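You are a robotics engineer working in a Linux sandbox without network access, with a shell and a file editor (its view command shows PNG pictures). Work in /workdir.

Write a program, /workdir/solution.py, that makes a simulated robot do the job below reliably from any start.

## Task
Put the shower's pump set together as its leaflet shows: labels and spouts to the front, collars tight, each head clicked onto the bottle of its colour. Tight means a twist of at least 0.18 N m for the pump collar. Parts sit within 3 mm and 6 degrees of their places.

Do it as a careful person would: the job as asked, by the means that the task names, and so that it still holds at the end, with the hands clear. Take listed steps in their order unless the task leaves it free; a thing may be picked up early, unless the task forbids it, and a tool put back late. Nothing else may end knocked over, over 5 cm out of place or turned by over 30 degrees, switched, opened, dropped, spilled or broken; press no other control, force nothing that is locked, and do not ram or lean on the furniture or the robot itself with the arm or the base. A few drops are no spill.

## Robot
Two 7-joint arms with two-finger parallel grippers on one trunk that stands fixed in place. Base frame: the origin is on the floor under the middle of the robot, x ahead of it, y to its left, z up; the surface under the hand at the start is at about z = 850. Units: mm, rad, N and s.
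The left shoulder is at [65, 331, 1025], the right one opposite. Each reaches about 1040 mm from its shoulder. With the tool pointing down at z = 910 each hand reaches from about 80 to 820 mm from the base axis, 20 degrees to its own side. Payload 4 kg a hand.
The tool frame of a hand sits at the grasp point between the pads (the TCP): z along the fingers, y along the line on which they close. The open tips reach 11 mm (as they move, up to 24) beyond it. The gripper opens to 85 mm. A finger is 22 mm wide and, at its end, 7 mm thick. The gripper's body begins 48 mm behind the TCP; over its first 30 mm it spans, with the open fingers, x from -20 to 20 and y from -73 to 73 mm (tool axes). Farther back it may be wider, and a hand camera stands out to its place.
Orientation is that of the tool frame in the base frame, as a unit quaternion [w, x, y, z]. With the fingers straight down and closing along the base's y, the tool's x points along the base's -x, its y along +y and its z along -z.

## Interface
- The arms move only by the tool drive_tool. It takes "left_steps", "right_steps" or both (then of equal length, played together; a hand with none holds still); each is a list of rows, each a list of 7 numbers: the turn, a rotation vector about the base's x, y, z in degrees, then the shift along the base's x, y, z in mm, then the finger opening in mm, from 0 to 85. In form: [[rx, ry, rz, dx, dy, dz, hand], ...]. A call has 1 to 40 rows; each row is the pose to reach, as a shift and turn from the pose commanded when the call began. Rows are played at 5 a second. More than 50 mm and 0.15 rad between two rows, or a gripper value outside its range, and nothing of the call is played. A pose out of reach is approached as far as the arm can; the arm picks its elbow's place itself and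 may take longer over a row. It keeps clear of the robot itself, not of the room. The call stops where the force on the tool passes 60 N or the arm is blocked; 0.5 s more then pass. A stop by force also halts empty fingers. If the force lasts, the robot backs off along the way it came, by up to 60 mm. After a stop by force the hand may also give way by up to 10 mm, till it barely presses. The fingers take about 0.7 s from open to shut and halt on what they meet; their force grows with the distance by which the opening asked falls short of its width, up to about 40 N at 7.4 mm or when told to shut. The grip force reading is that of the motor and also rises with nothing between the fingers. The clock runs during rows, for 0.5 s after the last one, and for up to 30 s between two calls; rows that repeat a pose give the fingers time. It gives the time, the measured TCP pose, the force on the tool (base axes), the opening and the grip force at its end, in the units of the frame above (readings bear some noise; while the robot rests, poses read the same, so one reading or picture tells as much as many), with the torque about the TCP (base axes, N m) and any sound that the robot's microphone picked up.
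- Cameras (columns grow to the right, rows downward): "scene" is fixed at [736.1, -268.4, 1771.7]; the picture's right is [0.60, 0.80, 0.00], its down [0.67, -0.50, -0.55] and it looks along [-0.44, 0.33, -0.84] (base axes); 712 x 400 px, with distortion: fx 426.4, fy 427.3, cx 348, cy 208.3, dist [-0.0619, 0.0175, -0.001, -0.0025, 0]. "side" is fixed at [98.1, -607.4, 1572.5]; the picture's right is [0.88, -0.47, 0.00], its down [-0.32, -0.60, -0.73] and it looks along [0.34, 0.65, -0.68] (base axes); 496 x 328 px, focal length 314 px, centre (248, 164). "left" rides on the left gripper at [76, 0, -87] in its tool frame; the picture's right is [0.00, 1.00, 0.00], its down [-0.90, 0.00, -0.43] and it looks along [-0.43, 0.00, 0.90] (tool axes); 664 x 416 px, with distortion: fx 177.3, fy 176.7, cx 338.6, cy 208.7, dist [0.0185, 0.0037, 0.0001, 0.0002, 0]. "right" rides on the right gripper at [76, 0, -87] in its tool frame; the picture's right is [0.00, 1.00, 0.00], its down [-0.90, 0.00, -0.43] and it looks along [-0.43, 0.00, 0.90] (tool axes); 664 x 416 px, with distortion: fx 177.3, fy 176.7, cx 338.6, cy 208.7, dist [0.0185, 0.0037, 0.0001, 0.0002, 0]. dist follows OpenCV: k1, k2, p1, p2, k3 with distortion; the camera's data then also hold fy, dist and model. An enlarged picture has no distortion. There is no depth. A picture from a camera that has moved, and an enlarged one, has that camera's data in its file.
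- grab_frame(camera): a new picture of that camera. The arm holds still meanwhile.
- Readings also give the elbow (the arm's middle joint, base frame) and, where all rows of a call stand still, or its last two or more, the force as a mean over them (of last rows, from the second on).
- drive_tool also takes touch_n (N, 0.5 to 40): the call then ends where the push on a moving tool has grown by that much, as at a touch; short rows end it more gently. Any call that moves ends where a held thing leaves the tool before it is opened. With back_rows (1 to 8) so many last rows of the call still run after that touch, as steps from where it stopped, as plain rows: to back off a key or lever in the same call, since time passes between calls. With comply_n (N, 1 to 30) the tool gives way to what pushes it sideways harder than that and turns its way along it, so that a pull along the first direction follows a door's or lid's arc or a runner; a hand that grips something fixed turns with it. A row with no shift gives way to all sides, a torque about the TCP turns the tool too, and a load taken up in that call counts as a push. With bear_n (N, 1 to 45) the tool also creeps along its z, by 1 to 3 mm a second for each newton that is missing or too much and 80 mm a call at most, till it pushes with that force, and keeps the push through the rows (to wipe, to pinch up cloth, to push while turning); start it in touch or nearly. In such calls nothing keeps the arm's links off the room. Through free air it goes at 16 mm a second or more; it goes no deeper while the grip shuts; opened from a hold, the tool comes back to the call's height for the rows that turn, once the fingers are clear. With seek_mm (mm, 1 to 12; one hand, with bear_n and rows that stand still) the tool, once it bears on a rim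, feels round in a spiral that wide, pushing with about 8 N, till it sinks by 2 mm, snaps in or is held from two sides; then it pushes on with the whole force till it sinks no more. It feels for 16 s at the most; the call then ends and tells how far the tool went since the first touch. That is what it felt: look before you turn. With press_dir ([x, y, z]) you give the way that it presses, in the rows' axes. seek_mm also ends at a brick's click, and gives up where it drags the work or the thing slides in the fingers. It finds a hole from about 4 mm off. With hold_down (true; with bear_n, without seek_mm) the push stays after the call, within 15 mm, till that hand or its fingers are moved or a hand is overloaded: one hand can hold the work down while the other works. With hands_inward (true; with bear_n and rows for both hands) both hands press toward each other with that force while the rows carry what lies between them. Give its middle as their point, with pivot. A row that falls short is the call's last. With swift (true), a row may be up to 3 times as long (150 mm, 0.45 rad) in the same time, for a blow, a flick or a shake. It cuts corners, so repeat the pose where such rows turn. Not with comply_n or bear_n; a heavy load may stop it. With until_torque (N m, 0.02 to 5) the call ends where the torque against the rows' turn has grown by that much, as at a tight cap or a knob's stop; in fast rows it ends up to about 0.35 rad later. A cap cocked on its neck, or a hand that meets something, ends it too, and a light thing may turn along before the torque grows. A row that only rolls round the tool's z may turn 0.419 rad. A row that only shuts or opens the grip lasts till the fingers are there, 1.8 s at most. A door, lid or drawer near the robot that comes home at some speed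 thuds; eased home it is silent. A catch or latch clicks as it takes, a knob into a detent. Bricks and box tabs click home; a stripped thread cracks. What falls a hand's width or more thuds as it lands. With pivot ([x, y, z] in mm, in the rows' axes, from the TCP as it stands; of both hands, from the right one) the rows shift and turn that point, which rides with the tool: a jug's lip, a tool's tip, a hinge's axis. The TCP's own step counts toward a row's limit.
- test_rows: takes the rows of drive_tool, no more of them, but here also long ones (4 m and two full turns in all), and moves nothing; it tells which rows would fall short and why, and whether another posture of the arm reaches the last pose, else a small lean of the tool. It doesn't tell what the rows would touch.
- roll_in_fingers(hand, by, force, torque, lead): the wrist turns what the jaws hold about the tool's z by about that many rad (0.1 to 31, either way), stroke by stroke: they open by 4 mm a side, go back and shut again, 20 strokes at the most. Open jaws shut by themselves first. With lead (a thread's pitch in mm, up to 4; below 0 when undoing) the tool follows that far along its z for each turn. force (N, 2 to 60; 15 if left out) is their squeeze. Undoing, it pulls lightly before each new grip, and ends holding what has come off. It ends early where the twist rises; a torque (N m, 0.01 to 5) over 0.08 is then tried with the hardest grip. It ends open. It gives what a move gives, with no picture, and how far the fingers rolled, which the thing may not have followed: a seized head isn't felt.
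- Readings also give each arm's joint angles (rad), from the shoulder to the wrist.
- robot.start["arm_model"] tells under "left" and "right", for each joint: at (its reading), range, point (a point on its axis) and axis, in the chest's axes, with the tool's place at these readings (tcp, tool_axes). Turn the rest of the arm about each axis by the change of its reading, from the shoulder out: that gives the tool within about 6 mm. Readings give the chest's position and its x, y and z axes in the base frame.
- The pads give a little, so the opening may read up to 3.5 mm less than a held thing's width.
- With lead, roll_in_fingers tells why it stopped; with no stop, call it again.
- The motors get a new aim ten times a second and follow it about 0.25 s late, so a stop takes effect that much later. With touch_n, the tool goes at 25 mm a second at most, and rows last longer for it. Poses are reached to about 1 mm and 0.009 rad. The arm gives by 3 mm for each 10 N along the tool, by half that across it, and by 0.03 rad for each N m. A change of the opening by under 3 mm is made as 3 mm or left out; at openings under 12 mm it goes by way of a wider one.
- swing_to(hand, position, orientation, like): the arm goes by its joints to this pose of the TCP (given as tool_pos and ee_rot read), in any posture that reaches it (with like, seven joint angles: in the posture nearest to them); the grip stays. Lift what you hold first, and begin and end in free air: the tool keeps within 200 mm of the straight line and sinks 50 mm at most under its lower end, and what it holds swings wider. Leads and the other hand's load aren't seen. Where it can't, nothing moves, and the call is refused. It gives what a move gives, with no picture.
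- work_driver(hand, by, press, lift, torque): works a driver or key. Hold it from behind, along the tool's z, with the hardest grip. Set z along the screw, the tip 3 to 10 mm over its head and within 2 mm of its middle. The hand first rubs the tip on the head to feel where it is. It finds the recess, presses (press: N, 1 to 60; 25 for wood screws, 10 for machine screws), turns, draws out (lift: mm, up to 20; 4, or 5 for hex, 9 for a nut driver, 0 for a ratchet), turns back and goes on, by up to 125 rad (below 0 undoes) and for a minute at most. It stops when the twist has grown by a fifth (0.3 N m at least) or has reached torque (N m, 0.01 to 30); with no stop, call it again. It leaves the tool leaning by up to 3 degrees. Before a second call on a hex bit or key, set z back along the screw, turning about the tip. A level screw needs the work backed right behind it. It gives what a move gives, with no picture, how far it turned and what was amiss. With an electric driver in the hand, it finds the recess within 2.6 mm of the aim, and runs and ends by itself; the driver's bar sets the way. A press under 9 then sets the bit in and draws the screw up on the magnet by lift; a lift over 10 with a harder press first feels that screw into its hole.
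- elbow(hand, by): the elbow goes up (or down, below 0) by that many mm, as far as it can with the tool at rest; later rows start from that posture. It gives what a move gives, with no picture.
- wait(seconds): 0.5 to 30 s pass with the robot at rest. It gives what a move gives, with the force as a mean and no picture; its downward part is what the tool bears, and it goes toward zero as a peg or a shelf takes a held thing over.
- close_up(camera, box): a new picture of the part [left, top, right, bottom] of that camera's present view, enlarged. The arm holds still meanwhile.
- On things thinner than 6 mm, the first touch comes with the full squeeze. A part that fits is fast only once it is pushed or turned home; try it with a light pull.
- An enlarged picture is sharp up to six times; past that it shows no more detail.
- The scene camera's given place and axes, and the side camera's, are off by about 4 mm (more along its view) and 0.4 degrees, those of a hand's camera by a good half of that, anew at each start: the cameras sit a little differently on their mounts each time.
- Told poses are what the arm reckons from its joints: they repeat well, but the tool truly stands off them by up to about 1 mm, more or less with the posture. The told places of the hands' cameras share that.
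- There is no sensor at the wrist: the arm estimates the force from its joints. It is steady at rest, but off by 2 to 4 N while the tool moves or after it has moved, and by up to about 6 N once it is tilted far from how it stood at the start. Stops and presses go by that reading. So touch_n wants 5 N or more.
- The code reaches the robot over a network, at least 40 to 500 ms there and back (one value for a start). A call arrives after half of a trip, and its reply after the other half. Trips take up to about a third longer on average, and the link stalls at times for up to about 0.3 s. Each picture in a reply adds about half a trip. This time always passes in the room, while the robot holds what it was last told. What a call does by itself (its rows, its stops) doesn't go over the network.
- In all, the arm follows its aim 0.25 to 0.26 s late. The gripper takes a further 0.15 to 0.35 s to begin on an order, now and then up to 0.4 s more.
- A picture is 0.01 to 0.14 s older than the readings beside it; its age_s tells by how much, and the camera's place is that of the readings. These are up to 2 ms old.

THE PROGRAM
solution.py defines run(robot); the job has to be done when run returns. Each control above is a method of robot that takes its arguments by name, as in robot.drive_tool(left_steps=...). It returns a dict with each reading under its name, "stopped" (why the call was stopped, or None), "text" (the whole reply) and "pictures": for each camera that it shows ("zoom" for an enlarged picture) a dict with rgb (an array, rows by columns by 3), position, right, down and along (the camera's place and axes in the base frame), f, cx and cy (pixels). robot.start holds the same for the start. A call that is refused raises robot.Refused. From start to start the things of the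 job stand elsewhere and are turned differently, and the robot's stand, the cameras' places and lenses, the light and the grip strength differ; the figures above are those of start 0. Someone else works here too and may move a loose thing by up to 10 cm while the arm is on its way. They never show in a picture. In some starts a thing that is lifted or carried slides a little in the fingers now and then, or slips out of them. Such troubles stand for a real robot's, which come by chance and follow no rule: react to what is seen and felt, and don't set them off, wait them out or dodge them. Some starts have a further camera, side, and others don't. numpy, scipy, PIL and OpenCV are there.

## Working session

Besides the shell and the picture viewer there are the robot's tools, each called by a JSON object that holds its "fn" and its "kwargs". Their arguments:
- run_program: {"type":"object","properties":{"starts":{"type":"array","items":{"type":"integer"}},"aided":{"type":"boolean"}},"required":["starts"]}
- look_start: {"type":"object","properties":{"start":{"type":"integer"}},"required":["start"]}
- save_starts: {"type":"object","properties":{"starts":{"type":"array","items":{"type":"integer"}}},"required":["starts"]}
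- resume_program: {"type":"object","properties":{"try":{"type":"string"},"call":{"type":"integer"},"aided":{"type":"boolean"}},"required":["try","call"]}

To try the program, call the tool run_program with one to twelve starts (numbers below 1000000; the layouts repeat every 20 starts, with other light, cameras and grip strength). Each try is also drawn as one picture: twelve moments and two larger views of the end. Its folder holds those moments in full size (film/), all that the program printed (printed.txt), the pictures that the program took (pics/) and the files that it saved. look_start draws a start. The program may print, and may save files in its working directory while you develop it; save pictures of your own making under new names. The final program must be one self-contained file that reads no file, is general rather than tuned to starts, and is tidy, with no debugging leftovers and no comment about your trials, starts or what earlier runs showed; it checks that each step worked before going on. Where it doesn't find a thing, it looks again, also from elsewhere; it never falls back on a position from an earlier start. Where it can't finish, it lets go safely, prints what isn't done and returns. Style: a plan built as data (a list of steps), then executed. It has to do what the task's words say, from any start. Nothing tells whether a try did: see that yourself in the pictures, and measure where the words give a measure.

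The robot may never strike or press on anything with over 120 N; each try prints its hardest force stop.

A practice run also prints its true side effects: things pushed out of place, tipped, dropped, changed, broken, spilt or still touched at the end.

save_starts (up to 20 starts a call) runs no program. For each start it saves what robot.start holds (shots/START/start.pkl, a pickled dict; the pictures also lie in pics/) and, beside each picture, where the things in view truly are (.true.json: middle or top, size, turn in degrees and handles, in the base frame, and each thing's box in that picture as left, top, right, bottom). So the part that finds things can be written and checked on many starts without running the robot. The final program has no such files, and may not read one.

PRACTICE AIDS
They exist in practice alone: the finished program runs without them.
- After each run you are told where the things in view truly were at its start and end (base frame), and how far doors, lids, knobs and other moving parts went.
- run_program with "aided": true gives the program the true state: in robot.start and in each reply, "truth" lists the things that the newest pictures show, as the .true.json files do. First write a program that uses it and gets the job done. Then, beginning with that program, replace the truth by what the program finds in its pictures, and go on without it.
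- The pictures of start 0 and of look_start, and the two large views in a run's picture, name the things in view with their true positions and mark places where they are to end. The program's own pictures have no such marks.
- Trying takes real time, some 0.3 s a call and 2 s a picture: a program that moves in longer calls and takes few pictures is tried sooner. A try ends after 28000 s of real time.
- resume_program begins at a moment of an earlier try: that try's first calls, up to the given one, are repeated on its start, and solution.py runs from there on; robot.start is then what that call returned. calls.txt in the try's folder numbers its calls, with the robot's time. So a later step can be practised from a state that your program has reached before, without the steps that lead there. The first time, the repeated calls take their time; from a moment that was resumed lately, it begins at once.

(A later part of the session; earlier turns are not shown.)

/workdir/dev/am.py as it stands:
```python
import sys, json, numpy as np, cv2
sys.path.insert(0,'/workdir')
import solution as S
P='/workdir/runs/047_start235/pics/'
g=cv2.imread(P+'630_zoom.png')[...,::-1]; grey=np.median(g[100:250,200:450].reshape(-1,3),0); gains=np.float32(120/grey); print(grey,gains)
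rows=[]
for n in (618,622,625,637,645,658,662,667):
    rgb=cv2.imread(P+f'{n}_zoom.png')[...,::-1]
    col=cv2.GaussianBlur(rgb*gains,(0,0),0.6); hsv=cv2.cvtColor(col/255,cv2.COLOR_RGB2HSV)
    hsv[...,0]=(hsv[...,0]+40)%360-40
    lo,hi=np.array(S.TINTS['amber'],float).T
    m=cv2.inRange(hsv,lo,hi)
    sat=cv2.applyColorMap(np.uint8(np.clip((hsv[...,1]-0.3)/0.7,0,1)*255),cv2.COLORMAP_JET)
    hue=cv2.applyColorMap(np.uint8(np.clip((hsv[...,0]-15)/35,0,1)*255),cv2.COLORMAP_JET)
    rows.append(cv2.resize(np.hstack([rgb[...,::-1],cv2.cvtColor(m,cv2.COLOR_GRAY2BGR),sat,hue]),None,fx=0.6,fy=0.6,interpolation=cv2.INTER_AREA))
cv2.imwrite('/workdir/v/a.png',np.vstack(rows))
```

View /workdir/v/a.png

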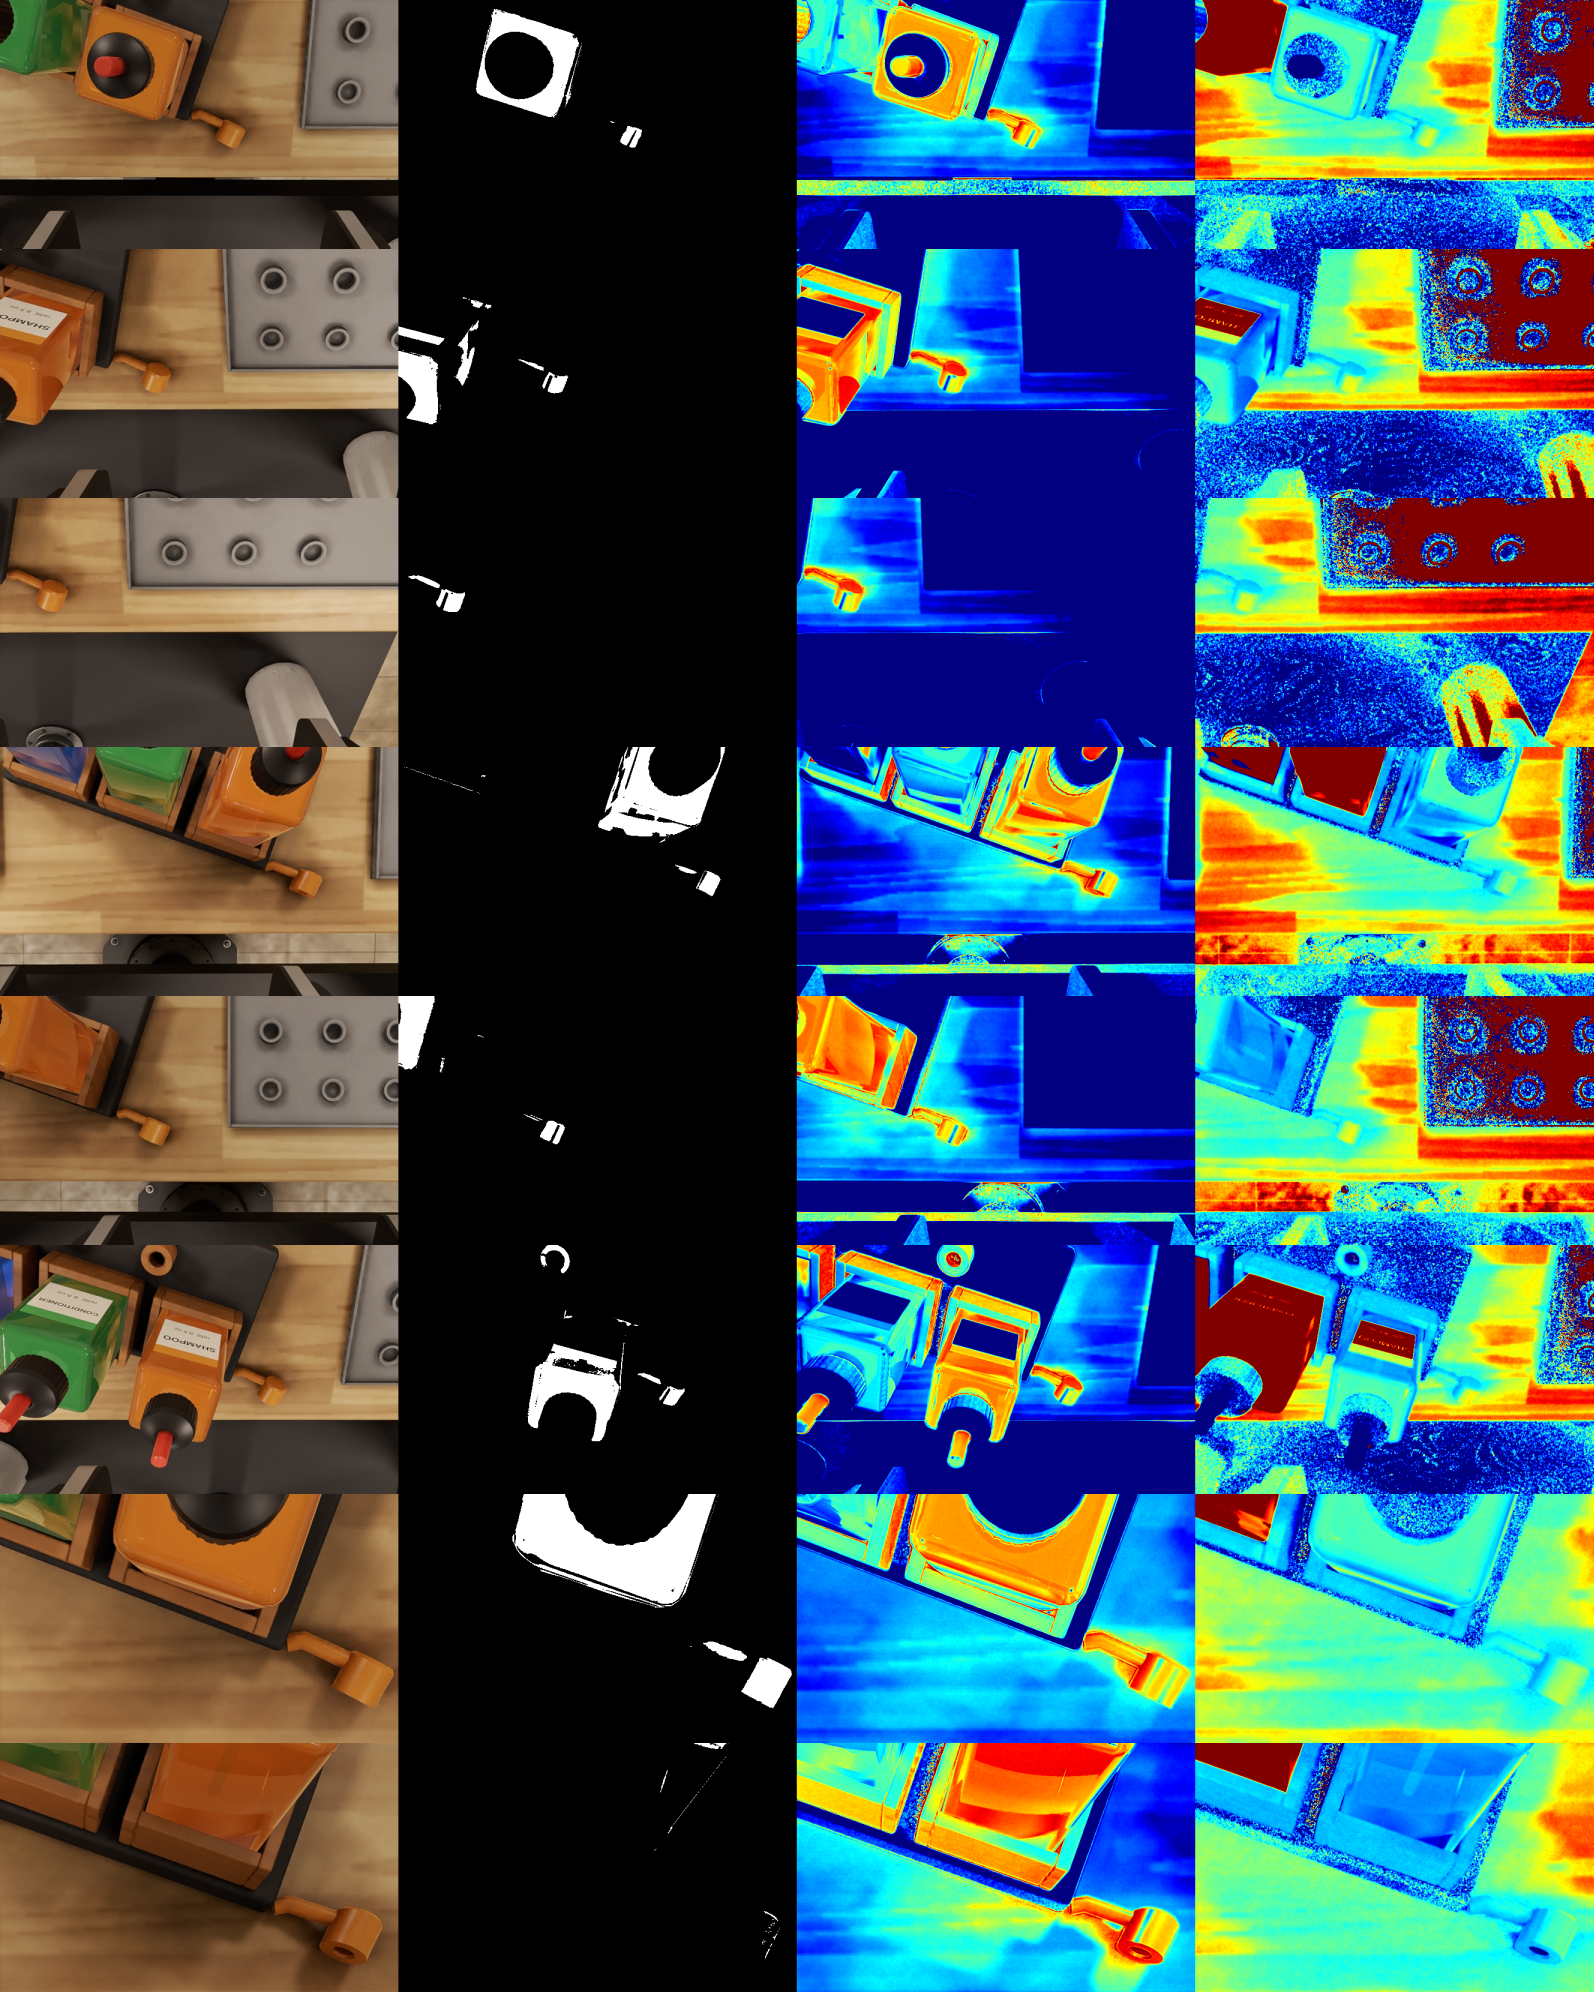

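```bash
cd /workdir; cat src/20_shapes.py
```

```text
# ---------------------------------------------------------------------------
# The shapes of the kit. Each origin is the middle of the foot; the front is -y.
# ---------------------------------------------------------------------------

POCKETS = {"orange": (-76, 24), "green": (0, 24), "blue": (76, 24)}
FUNNEL_SOCKET, BRUSH_SOCKET = (-40, -34), (45, -34)
CADDY_FLOOR, TRAY_FLOOR, NOMINAL_TABLE = 18.0, 5.0, 850.0


def post(x, y, low, high, radius):
    return Rod((x, y, low), (x, y, high), radius)


def caddy_shape():
    solids, edges = [Block((-120, -60, 0), (120, 60, 16), 2)], []
    for (x, y), top, outer, inner in ((FUNNEL_SOCKET, 40, 10.3, 4.9), (BRUSH_SOCKET, 44, 11.8, 6.4)):
        solids.append(post(x, y, 16, top, outer))
        edges += [ring(top, outer, x, y), ring(top, inner, x, y)]
    for x, y in POCKETS.values():
        edges += [rectangle(x, y, 41.7, half, half) for half in (26.85, 32.7)]
        for side in (-1, 1):
            solids.append(Block((x + side * 26.85, y - 32.7, 16), (x + side * 32.7, y + 32.7, 41.7)))
            solids.append(Block((x - 32.7, y + side * 26.85, 16), (x + 32.7, y + side * 32.7, 41.7)))
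    return Shape(solids, edges, tolerance=0.1)


def tray_shape(holders):
    solids = [Block((-125, -130, 0), (125, 130, TRAY_FLOOR))]
    for side in (-1, 1):
        solids.append(Block((side * 122, -130, 0), (side * 125, 130, 9)))
        solids.append(Block((-125, side * 127, 0), (125, side * 130, 9)))
    solids += [post(x, y, TRAY_FLOOR, top, radius) for x, y, top, radius in holders]
    rims = [ring(top, radius, x, y, 3.0) for x, y, top, radius in holders]
    return Shape(solids, [rectangle(0, 0, z, 124.8, 129.8, 5.0) for z in (0, 9)] + rims)


def tip_of(opening):
    """How far the finger tips reach beyond the TCP; they swing on links of 57.5 mm."""
    return np.sqrt(57.5**2 - (opening / 2 - 5.7) ** 2) - 33.6


@functools.lru_cache(maxsize=64)
def gripper_shape(opening):
    """The hand in its tool frame: palm, wrist, plug, camera and both fingers."""
    tip, y = tip_of(opening), opening / 2 - 0.1
    solids = [
        Block((-20, -43, -102), (20, 43, -48)),
        Rod(-200, -101, 39),
        Block((-57, -16, -120), (-28, 16, -82)),
        Block((38, -8, -127), (70, 8, -100)),
        Block((63, -15, -116), (98, 15, -82)),
        Block((30, -47, -170), (80, 47, -143)),
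    ]
    edges = []
    for s in (-1, 1):
        solids += [
            Block((-11, s * y, tip - 37.5), (11, s * (y + 6.7), tip)),
            Block((-7.5, s * (y + 6), tip - 38), (7.5, s * (y + 13.8), tip - 5)),
            Block((-17, s * (y + 2), tip - 56), (17, s * (y + 16), tip - 37)),
            Block((-19.5, s * 8, -50), (19.5, s * (y + 16), tip - 56)),
            Rod((0, s * (y + 26), tip - 48), (0, s * (58 + y / 6), -62 - y / 2), 10),
        ]
        edges += [
            line((-10.5, s * y, tip - 8), (-10.5, s * y, tip - 28)),
            line((11, s * (y + 1.5), tip - 2.95), (11, s * (y + 6), tip - 2.95), step=0.25),
            line((11, s * (y + 6.7), tip - 3), (11, s * (y + 6.7), tip - 20)),
            line((11, s * (y + 1.58), tip - 4), (11, s * (y + 1.58), tip - 28)),
        ]
    return Shape(solids, edges, outlined=False, tolerance=0.0)


CADDY = caddy_shape()
SMALL_PARTS_TRAY = tray_shape(
    [(-42, y, 13, 9.8) for y in (92, 37, -18)]
    + [(-92, y, 11, 9.8) for y in (92, 38, -16)]
    + [(95, y, 11, 3.6) for y in (89, 21, -47)]
)
TALL_PARTS_TRAY = tray_shape(
    [(-1, y, 35, 6.3) for y in (-90, -28, 34)] + [(-80, -68.5, 26, 7), (-79, 20.5, 32, 9)]
)
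LEAFLET_LEAN = turn(y=30.5)
LEAFLET = Shape(
    [Placed(Block((0, -212, 0), (6, 212, 303)), LEAFLET_LEAN)],
    [polygon(carry(LEAFLET_LEAN, [(0, -212, 0), (0, 212, 0), (0, 212, 303), (0, -212, 303)]), 6.0)],
    outlined=False,
)
BOTTLE = Shape(
    [Block((-25.85, -25.85, 0), (25.85, 25.85, 97.6), 5.7), Rod(97.6, 113.5, 12.4)],
    [ring(113.5, 12.3, step=2), ring(113.5, 9.6, step=2), ring(97.8, 12.7, step=2)],
)
BARREL = Shape(
    [Rod(108.1, 110.1, 12.1), Rod(69.5, 108.1, 9), Rod(62, 69.5, 2.6, 9), Rod(0, 62, 2.6)],
    [ring(110.1, 12.1), ring(108.1, 12.1), ring(110.1, 6.55), ring(69.5, 9), ring(0, 2.6)],
)
SPRING = Shape(
    [Rod(0.5, 21.2, 5.85)],
    [ring(0.5, 5.85), ring(21.2, 5.85, step=0.6), ring(21.2, 4.85, step=0.6)],
    hints=[(-0.7, ring(z, 5.5, step=0.6)) for z in (-2.5, 24.2)] + [(0.5, ring(z, 5.85)) for z in span(3, 19, 2)],
)
PISTON = Shape(
    [Rod(0, 0.8, 5.3, 6.05), Rod(0.8, 10, 6.05), Rod(10, 43.1, 4.1), Rod(43.1, 44, 4.1, 3.35)],
    [ring(0.8, 6.05, step=0.8), ring(10, 6.05, step=0.8), ring(43.1, 4.1), ring(44, 3.35, step=0.5)],
)
COLLAR = Shape(
    [Rod(0, 13.6, 15.9), Rod(13.6, 16.9, 15.9, 15), Rod(16.9, 21, 15, 7.6)],
    [ring(0, 15.9), ring(0, 13), ring(16.9, 15), ring(21, 4.75, step=0.6)],
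)
HEAD = Shape(
    [
        Rod(0, 16.5, 11),
        Rod(16.5, 18, 11, 9.5),
        Rod((0, -8, 13), (0, -30, 12), 3.8, 3.7),
        Rod((0, -30, 12), (0, -37.3, 8), 3.7, 3.3),
    ],
    [ring(0, 11), ring(0, 4.7, step=0.6), ring(16.5, 11), ring(18, 9.5)],
)
FUNNEL = Shape(
    [Rod(46, 55.7, 21.1), Rod(25.5, 46, 4.2, 21.1), Rod(0, 25.5, 4.2)],
    [ring(55.7, 21.1), ring(55.7, 18.4), ring(46, 21.1), ring(0, 4.2)],
)
BRUSH = Shape(
    [Rod(71, 104, 10.35), Rod(58, 71, 1.2), Rod(0, 58, 5.9)],
    [ring(104, 10.25), ring(71, 10.35), ring(58, 5.9), ring(0, 5.9)],
)
```

```bash
cd /workdir; cat src/55_hands.py
```

```text
# ---------------------------------------------------------------------------
# Taking parts, passing them from hand to hand, and letting them go.
# ---------------------------------------------------------------------------

FINGER_ROOM = 10.0
PAD_GIVE = 3.5
HEADROOM = 25.0
LIFT = 45.0
LEAST_DEPTH = 4.0
CRAMPED = 14.0
HOPELESS = 56.0


@dataclass(frozen=True)
class Grip:
    """A part's width and height where it is held, and how far the tips pass that place.

    The hand may spin about the part's axis, and pitch from its top (0) round to its foot (180).
    An endwise grip shuts along the axis.
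    """

    width: float
    height: float
    depth: float
    squeeze: float
    spins: tuple = tuple(range(0, 360, 15))
    pitches: tuple = (0, 15, -15, 30, -30)
    endwise: bool = False

    @property
    def open(self):
        return self.width + FINGER_ROOM

    def tool(self, spin, pitch, short=0.0):
        """The tool's pose in the part's frame."""
        pinch = shift(z=self.height) @ turn(z=spin) @ FINGERS_DOWN @ turn(y=pitch)
        return pinch @ turn(z=90 * self.endwise) @ shift(z=self.depth - short - tip_of(self.width))


NECK_FLATS = tuple(range(0, 360, 36))
TOP_GRIPS = {
    "bottle": Grip(23.8, 108, 7, 4.3, NECK_FLATS),
    "barrel": Grip(24.2, 109.1, 9, 4),
    "spring": Grip(11.8, 17, 7, 3),
    "piston": Grip(8.2, 36, 9, 4),
    "collar": Grip(31.8, 9, 6, 5),
    "head": Grip(22, 10, 7, 6, (-120, -105, -90, -75, -60, 60, 75, 90, 105, 120)),
    "funnel": Grip(40.7, 51, 7, 4),
    "brush": Grip(20.2, 95, 10, 4),
}
ANY_PITCH = tuple(range(45, 316, 15))
LOW_GRIPS = {
    "bottle": [Grip(51.7, height, 8, 5, (0, 90, 180, 270), ANY_PITCH) for height in (45, 65, 25)],
    "barrel": [Grip(18, height, 6, 4, pitches=ANY_PITCH) for height in (80, 70)],
    "spring": [Grip(11.8, -3.5, 4.5, 3, pitches=(90, 270))],
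    "piston": [Grip(12.1, height, 4.5, 4, pitches=ANY_PITCH) for height in (5, 11, -1)],
    "collar": [Grip(31.8, 6, 5, 5, pitches=ANY_PITCH)],
    "head": [Grip(22, 3, 4, 5, pitches=(180,)), Grip(22, -5, 8, 5, pitches=(90, 270))],
    "funnel": [Grip(8.4, 12, 5, 4, pitches=ANY_PITCH)],
    "brush": [Grip(11.8, height, 5, 4, pitches=ANY_PITCH) for height in (45, 28)],
}
# Grips that serve only to lift a part out of a cramped place.
SHIFTING_GRIPS = {
    "bottle": [Grip(24.3, 110, 6, 6, pitches=(90, 270))],
    "barrel": [Grip(18, 94, 6, 4, pitches=ANY_PITCH)],
    "spring": [
        *(Grip(11.8, height, 4.5, 3, pitches=ANY_PITCH) for height in (11, 4, 18, 25)),
        *(Grip(21.8, 10.9, depth, 3, pitches=(90, 270), endwise=True) for depth in (4, 1)),
    ],
    "piston": [Grip(44, 22, depth, 4, pitches=(90, 270), endwise=True) for depth in (3.5, 1)],
    "collar": [Grip(21, 10.5, 12, 5, pitches=(90, 270), endwise=True)],
    "head": [Grip(18, 9, 8, 5, pitches=(90, 270), endwise=True)],
    "funnel": [Grip(41.2, 51, 7, 5, pitches=ANY_PITCH)],
    "brush": [Grip(20.2, 88, 7, 4, pitches=ANY_PITCH)],
}


@dataclass
class Load:
    """A part in a hand, with its pose in the tool frame and the pose from which it was taken."""

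    arm: Arm
    part: Thing
    grip: Grip
    hold: np.ndarray
    origin: np.ndarray
    setbacks: int = 0

    @property
    def pose(self):
        return self.arm.pose @ self.hold

    @property
    def by_top(self):
        return self.grip == TOP_GRIPS[self.part.kind]

    def is_held(self):
        return self.arm.opening > self.grip.width / 2 and self.arm.read("finger_force") > 6

    def bring(self, pose, height):
        """Carries the part to that pose, on a way that keeps its foot at the height."""
        foot = self.hold[:3, 3]
        self.arm.travel(self.arm.eased(pose @ inv(self.hold), foot), height, foot=foot)

    def note_turn(self, view):
        """Sets the hold right if the hand's own camera shows that the part has turned about its axis."""
        shape, pinch = self.part.shape, UP * self.grip.height
        swings = [view.tool @ nudged(self.hold, (0, 0, 0, 0, pitch, 0), pinch) for pitch in around(15, 1.5)]
        trials = [swing @ turn(z=yaw) for swing in swings for yaw in around(20, 2)]
        seen = best_trial([Outline(view, shape, trials[0])], trials, np.zeros((1, 3)), 1.0)
        seen, share = align([view], shape, seen, 3, (2, 2, 0.5, 1, 1, 2))
        yaw = heading((inv(trials[0]) @ seen)[:, 0])
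        print("turned", round(yaw, 1), round(share, 2))  # DEV
        if share > 0.6 and abs(yaw) > 0.7:
            swing = min(swings, key=lambda swing: angle_between(swing[:3, 2], seen[:3, 2]))
            self.hold = inv(view.tool) @ swing @ turn(z=yaw)

    def lead_in(self, start):
        """From just over its pocket, dips a corner of the bottle in and lets two walls guide it upright."""

        def pose(corner, aside, drop, tilt):
            x, y = corner
            lean = shift(aside * x, aside * y, -drop) @ turn(-tilt * y, tilt * x)
            return start @ self.hold @ lean @ inv(self.hold)

        corner = max(itertools.product((1, -1), (1, -1)), key=lambda corner: self.arm.reaches(pose(corner, 0, 0, 5)))
        stations = [(0, 0, 0), (-2.5, -4, 5), (-2.5, 1, 5), (2.5, 1, 5), (2.5, 7, 0), (0, 10, 0)]
        way = np.vstack([np.linspace(a, b, 6)[1:] for a, b in zip(stations, stations[1:])])
        self.arm.play([pose(corner, *station) for station in way], touch_n=10)


class Hands:
    """Chooses grasps, and keeps track of the one part that is held."""

    def __init__(self, scout):
        self.scout, self.bench = scout, scout.bench
        self.load = None

    def cost(self, arm, part, grip, tool):
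        """How ill a pose suits the hand: out of reach, short of room, leaning or facing back."""
        if not (arm.reaches(tool) and arm.reaches(shift(z=LIFT) @ tool)):
            return np.inf
        opened, shut = (carry(tool, gripper_shape(opening).skin) for opening in (grip.open, grip.width))
        points = np.vstack([opened, shut[shut[:, 2] < tool[2, 3]], *(opened[k::5] + UP * 15 * k for k in range(1, 5))])
        room = self.bench.gaps(points, part).min()
        azimuth, tilt = azimuth_and_tilt(tool)
        return 6 - room + 20 * np.clip(0.8 - room, 0, 1.5) + norm(tilt) / 20 + abs(azimuth) / 100

    def placing(self, arm, part, grasp, goal):
        """The cost of the best turn of a part about its axis at the goal, and that turn."""
        ahead = -azimuth_and_tilt(goal @ grasp)[0]
        spins = ahead + np.arange(0, 360, 20) if part.round else [0]
        return min((self.cost(arm, part, TOP_GRIPS[part.kind], goal @ turn(z=spin) @ grasp), spin) for spin in spins)

    def top_grasp(self, arm, part, goal, taking):
        """The cost and the grasp from the top that suits best, both for taking and at the goal."""
        grip, least, best = TOP_GRIPS[part.kind], np.inf, None
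        for aside, short, pitch in itertools.product(around(6, 6), np.arange(0, grip.depth, 2), grip.pitches):
            placing, weakness = None, 2.5 * (short + abs(aside))
            for spin in grip.spins if weakness + 3 < least else ():
                grasp = grip.tool(spin, pitch, short) @ shift(x=aside)
                cost = weakness + taking(grasp)
                if cost < least and (placing is None or not part.round):
                    placing, _ = self.placing(arm, part, grasp, goal)
                if cost < least and cost + placing < least:
                    least, best = cost + placing, grasp
        return least, best

    def grasps(self, arm, part, pose, goal):
        """Ways to take the part at that pose, each as a cost, a grip and the tool's pose in the part's frame."""
        if lean_of(pose) < MOST_LEAN:
            grip = TOP_GRIPS[part.kind]
            cost, grasp = self.top_grasp(arm, part, goal, lambda grasp: self.cost(arm, part, grip, pose @ grasp))
            yield cost, grip, grasp
            return
        level = 0 if part.kind == "bottle" else heading(pose[2])
        plumb = (lean_of(pose) + 7.5) % 15 - 7.5
        for rank, grip in [*enumerate(LOW_GRIPS[part.kind]), *((CRAMPED, grip) for grip in SHIFTING_GRIPS[part.kind])]:
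            shorts = np.arange(0, max(0, grip.depth - LEAST_DEPTH) + 0.1, 2)
            for spin, pitch, short in itertools.product(grip.spins, grip.pitches, shorts):
                grasp = grip.tool(level + spin, pitch - plumb * np.cos(np.radians(spin)) * (not grip.endwise), short)
                if lean_of(pose @ grasp) < 180 - MOST_LEAN:
                    continue
                if part.shape.gap(inv(grasp), gripper_shape(grip.width + 2).skin, 2).min() < 0.3:
                    continue
                for aside in grid(around(8 * grip.endwise, 4), around(3, 3)):
                    cost = self.cost(arm, part, grip, pose @ grasp @ shift(*aside)) + abs(aside) @ (0.2, 0.5)
                    yield cost + rank + short + 8 * part.fumbles.count(grip), grip, grasp @ shift(*aside)

    def pushes(self, part):
        """Shifts that would take the part toward free room, but not toward the table's edge, the best first."""
        bench, skin, options = self.bench, carry(part.pose, part.shape.skin), []
        for angle, length in itertools.product(range(0, 360, 15), (15, 30, 50, 80, 130, 190)):
            way = turn(z=angle)[:3, 0]
            end, path = part.middle + length * way, skin + UP + span(5, length, 5)[:, None, None] * way
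            if way[0] > -0.1 or end[0] > bench.trays["left"].middle[0] - 65:
                if bench.gaps(np.vstack(path), part).min() > -0.5:
                    options.append((100 * bench.crowding(part, end) + length * (1.5 - way[0]) / 40, length * way))
        return [push for _, push in sorted(options, key=lambda option: option[0])]

    def stroke(self, arm, part, push):
        """The start and the end of a stroke by which the shut fingers give the part that shift, if there is room."""
        skin, fingers, way = carry(part.pose, part.shape.skin), gripper_shape(0).skin, unit(push)
        frame = shift(*part.middle[:2], skin[:, 2].min()) @ turn(z=heading(push))
        (along, across, above), options = carry(inv(frame), skin).T, []
        for aside, height, twist in grid(around(part.shape.reach, 4), span(1.5, 19, 4.3), (0, 90)):
            if np.any((abs(across - aside) < 4 + twist / 20) & (above > height + 2.5)):
                tip = carry(frame, (along[abs(across - aside) < 16].min() - 14, aside, height + tip_of(0)))
                start = tool_pose(tip, wrap(2 * (heading(push) + twist)) / 2)
                options.append((abs(aside) + height / 2 + twist / 20, start))
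        steps = span(0, norm(push) + 5, 5)[:, None, None] * way
        for _, start in sorted(options, key=lambda option: option[0]):
            end, hand = shift(*steps[-1, 0]) @ start, carry(start, fingers)
            paths = (hand[hand[:, 2] < start[2, 3]], np.vstack(hand + steps))
            if all(self.bench.gaps(path, part).min() > 1 for path in paths) and arm.reaches(start) and arm.reaches(end):
                return start, end
        return None

    def make_room(self, arm, part, goal):
        """Pushes a part that the fingers cannot get round to where they best can, if there is a way."""
        options = []
        for push in self.pushes(part):
            if stroke := self.stroke(arm, part, push):
                ways = self.grasps(arm, part, shift(*push) @ part.pose, goal)
                options.append((min((way[0] for way in ways), default=np.inf) + len(options) / 4, stroke))
                if options[-1][0] < CRAMPED or len(options) > 15:
                    break
        if not options:
            return
        _, (start, end) = min(options, key=lambda option: option[0])
        print("sweep", fmt(start @ FINGERS_DOWN), (end - start)[:2, 3], [round(o[0]) for o in options if o[0] < 1e9], now())  # DEV
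        part.lose(part.pose)
        part.fumbles.clear()
        self.scout.take_turn(arm, start[:3, 3], end[:3, 3])
        arm.travel(shift(z=40) @ start, self.bench.top() + 2 * HEADROOM, 0)
        arm.approach(start)
        arm.feel(end, 8)
        arm.step(LIFT * UP)
        raise Trouble(f"the {part.name} had to be pushed clear first")

    def shut_on(self, arm, part, grip, pose):
        arm.set_grip(grip.width - grip.squeeze - 3 * (len(part.fumbles) > 2))
        load = Load(arm, part, grip, inv(arm.pose) @ pose, pose)
        load.hold[1, 3] -= carry(load.hold, UP * grip.height)[1]
        if not (load.is_held() and -PAD_GIVE < arm.opening - grip.width < 2.5):
            arm.set_grip(max(grip.open, min(85.0, arm.opening + FINGER_ROOM)))
            raise Trouble(f"the fingers did not get hold of the {part.name}")
        return load

    def take(self, part, goal):
        """Looks at the part once more from close by, and lifts it."""
        scout, bench = self.scout, self.bench
        near, ways = scout.nearest_arm(part.middle), [(np.inf, None, None, None)]
        for arm in (near, scout.other(near)):
            if min(way[0] for way in ways) > CRAMPED:
                stretch = max(0.0, -arm.sign * part.middle[1] - 150) / 15
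                ways += [(cost + stretch, *way, arm) for cost, *way in self.grasps(arm, part, part.pose, goal)]
        cost, grip, grasp, arm = min(ways, key=lambda way: way[0])
        if part.pose is not part.home and cost + 2 * len(part.fumbles) > 2 * CRAMPED:
            self.make_room(near, part, goal)
        try:
            if cost > HOPELESS:
                raise Trouble(f"the fingers cannot get at the {part.name}")
            print("grasp", arm.side, round(cost, 1), grip.height, fmt(grasp @ FINGERS_DOWN))  # DEV
            way = part.pose[:3, 2] if grip == TOP_GRIPS[part.kind] else -(part.pose @ grasp)[:3, 2]
            scout.take_turn(arm, part.middle)
            hover = shift(*(40 * way)) @ part.pose @ grasp
            arm.travel(arm.eased(shift(z=LIFT) @ hover), bench.top() + 2 * HEADROOM, grip.open)
            arm.approach(hover)
            view = arm.look(part.middle, 2 * part.shape.reach + 50)
            lean = 1.0 if part.kind in ("barrel", "brush") else 0.2
            pose, share = align([view], part.shape, part.pose, 3, (1, 1, 0.1, lean, lean, 2), bench.bodies(part))
            print("PICK", part.name, fmt(pose), "moved", (pose - part.pose)[:3, 3], round(share, 2))  # DEV
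            dbg(f"pick {part.name}", [(view, part.shape, pose)])  # DEV
            if Outline(view, part.shape, pose, bench.bodies(part)).count < 25:
                pose = part.pose
            elif share < (part.least_support if part.pose is part.home else 0.45):
                raise Trouble(f"the {part.name} is no longer where it was")
            part.fumbles.append(grip)
            arm.approach(pose @ grasp)
            self.load = self.shut_on(arm, part, grip, pose)
        finally:
            part.lose(part.pose)
        if lean_of(pose) < 10 and pose[2, 3] < bench.table + 10:
            part.home = pose
        elif part.home is None:
            part.home = shift(*part.last_seen[:2], bench.floor(part.last_seen))
        arm.step(LIFT * way)
        part.fumbles.clear()

    def meeting(self, taker, grasp):
        """The part's pose in the air at which both hands reach it most easily."""
        load, options = self.load, []
        for x, lean, spin in itertools.product((430, 370), range(0, 91, 15), range(0, 360, 15)):
            pose = shift(x, 0, self.bench.table + 330) @ turn(x=-taker.sign * lean) @ turn(z=spin)
            pose = pose @ shift(z=-load.grip.height)
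            tools = {load.arm: pose @ inv(load.hold), taker: pose @ grasp}
            if all(arm.reaches(tool) and arm.reaches(tool @ shift(z=-100)) for arm, tool in tools.items()):
                strain = [angle_between(tool[:3, 2], np.array([0, -arm.sign, -1])) for arm, tool in tools.items()]
                strain += [arm.wrist_turn(tool) / 5 for arm, tool in tools.items()]
                options.append((norm(strain), pose))
        return min(options, key=lambda option: option[0], default=(np.inf, None))

    def pass_over(self, goal):
        """Lets the other hand take a part by its top, which was out of reach as it lay."""
        load = self.load
        part, giver, taker = load.part, load.arm, self.scout.other(load.arm)
        grip, holding = TOP_GRIPS[part.kind], gripper_shape(load.grip.width)
        fingers = np.vstack([gripper_shape(opening).skin for opening in (grip.open, grip.width)])

        def taking(grasp):
            room = holding.gap(inv(load.hold), carry(grasp, fingers), 6).min()
            return np.inf if room < 1.5 else 3 * (6 - room) + self.meeting(taker, grasp)[0] / 20

        cost, grasp = self.top_grasp(taker, part, goal, taking)
        if cost == np.inf:
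            raise Trouble(f"the {part.name} cannot be passed to the other hand")
        _, pose = self.meeting(taker, grasp)
        print("pass", round(cost, 1), fmt(grasp @ FINGERS_DOWN), fmt(pose), now())  # DEV
        self.scout.take_turn(giver, pose[:3, 3])
        for arm in (giver, taker):
            arm.climb(pose[2, 3])
        giver.move(pose @ inv(load.hold) @ shift(z=-100))
        taker.move(pose @ grasp @ shift(z=-100), grip=grip.open)
        giver.move(pose @ inv(load.hold), 20)
        try:
            dbg("pass", [(arm.look(carry(load.pose, part.shape.middle), 160), part.shape, load.pose) for arm in (giver, taker)])  # DEV
            taker.approach(load.pose @ grasp)
            self.load = self.shut_on(taker, part, grip, load.pose)
            self.load.origin = load.origin
            giver.set_grip(load.grip.open)
        finally:
            empty = self.scout.other(self.load.arm)
            empty.step(-100 * empty.aim[:3, 2])
        taker.step(-60 * taker.aim[:3, 2], 20)
        self.scout.take_turn(taker)

    def let_go(self):
        load, self.load = self.load, None
        load.part.lose(load.pose)
        load.arm.set_grip(load.grip.open)
        load.arm.step(LIFT * UP, 8)

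    def resting_pose(self, load):
        """Where the load is best set down: where it first stood, or else on a free spot, if need be of the table."""
        part, bench = load.part, self.bench
        rest = part.home if load.by_top else load.origin
        ground = np.array([*carry(rest, part.shape.middle)[:2], carry(rest, part.shape.skin)[:, 2].min()])
        places, trays = [(0, ground)] * load.by_top, [tray.middle for tray in bench.trays.values()]
        for spot in grid(span(-90, 90, 30) + trays[0][0], span(trays[0][1] + 90, trays[1][1] - 90, 30), [0]):
            spot[2] = min(bench.floor(spot), bench.table + TRAY_FLOOR)
            off_tray = not np.isclose(spot[2], bench.table + TRAY_FLOOR)
            places.append((10 + 5 * off_tray + 100 * bench.crowding(part, spot) + norm(spot - ground) / 50, spot))
        spins = range(0, 360, 30 if part.round else 90) if load.by_top else [0]
        least, best, margins = np.inf, rest, grid((-6, 6), (-6, 6), [2])[:, None]
        for (cost, spot), spin in itertools.product(sorted(places, key=lambda place: place[0]), spins):
            pose = shift(*(spot - ground)) @ rest @ turn(z=spin)
            room = np.vstack(carry(pose, part.shape.skin) + margins)
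            if cost < least and (spot is ground or bench.gaps(room, part).min() > 1):
                cost += self.cost(load.arm, part, load.grip, pose @ inv(load.hold))
                if cost < least:
                    least, best = cost, pose
        return best

    def put_back(self):
        if load := self.load:
            pose, high = self.resting_pose(load), self.bench.top() + HEADROOM
            print("REST", load.part.name, fmt(pose), now())  # DEV
            self.scout.take_turn(load.arm, pose[:3, 3])
            load.bring(shift(z=high - carry(pose, load.part.shape.skin)[:, 2].min()) @ pose, high)
            load.arm.approach(shift(z=5) @ pose @ inv(load.hold))
            load.arm.feel(pose @ inv(load.hold), 6)
            self.let_go()

    def withdraw(self):
        """After trouble: notes whether the load is gone, and lifts both hands clear.

        A part that is held low, or has given trouble before, is put back to be taken anew.
        """
        load = self.load
        if load:
            load.setbacks += 1
            load.arm.set_grip(load.arm.grip)
            if load.is_held():
                load.arm.climb(self.bench.top() + HEADROOM, load.hold[:3, 3])
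            else:
                load.part.lose(load.pose)
                self.load = None
        for arm in self.scout.arms.values():
            arm.climb(self.bench.top() + 2 * HEADROOM)
        if self.load and (load.setbacks > 1 or not load.by_top):
            self.put_back()
```

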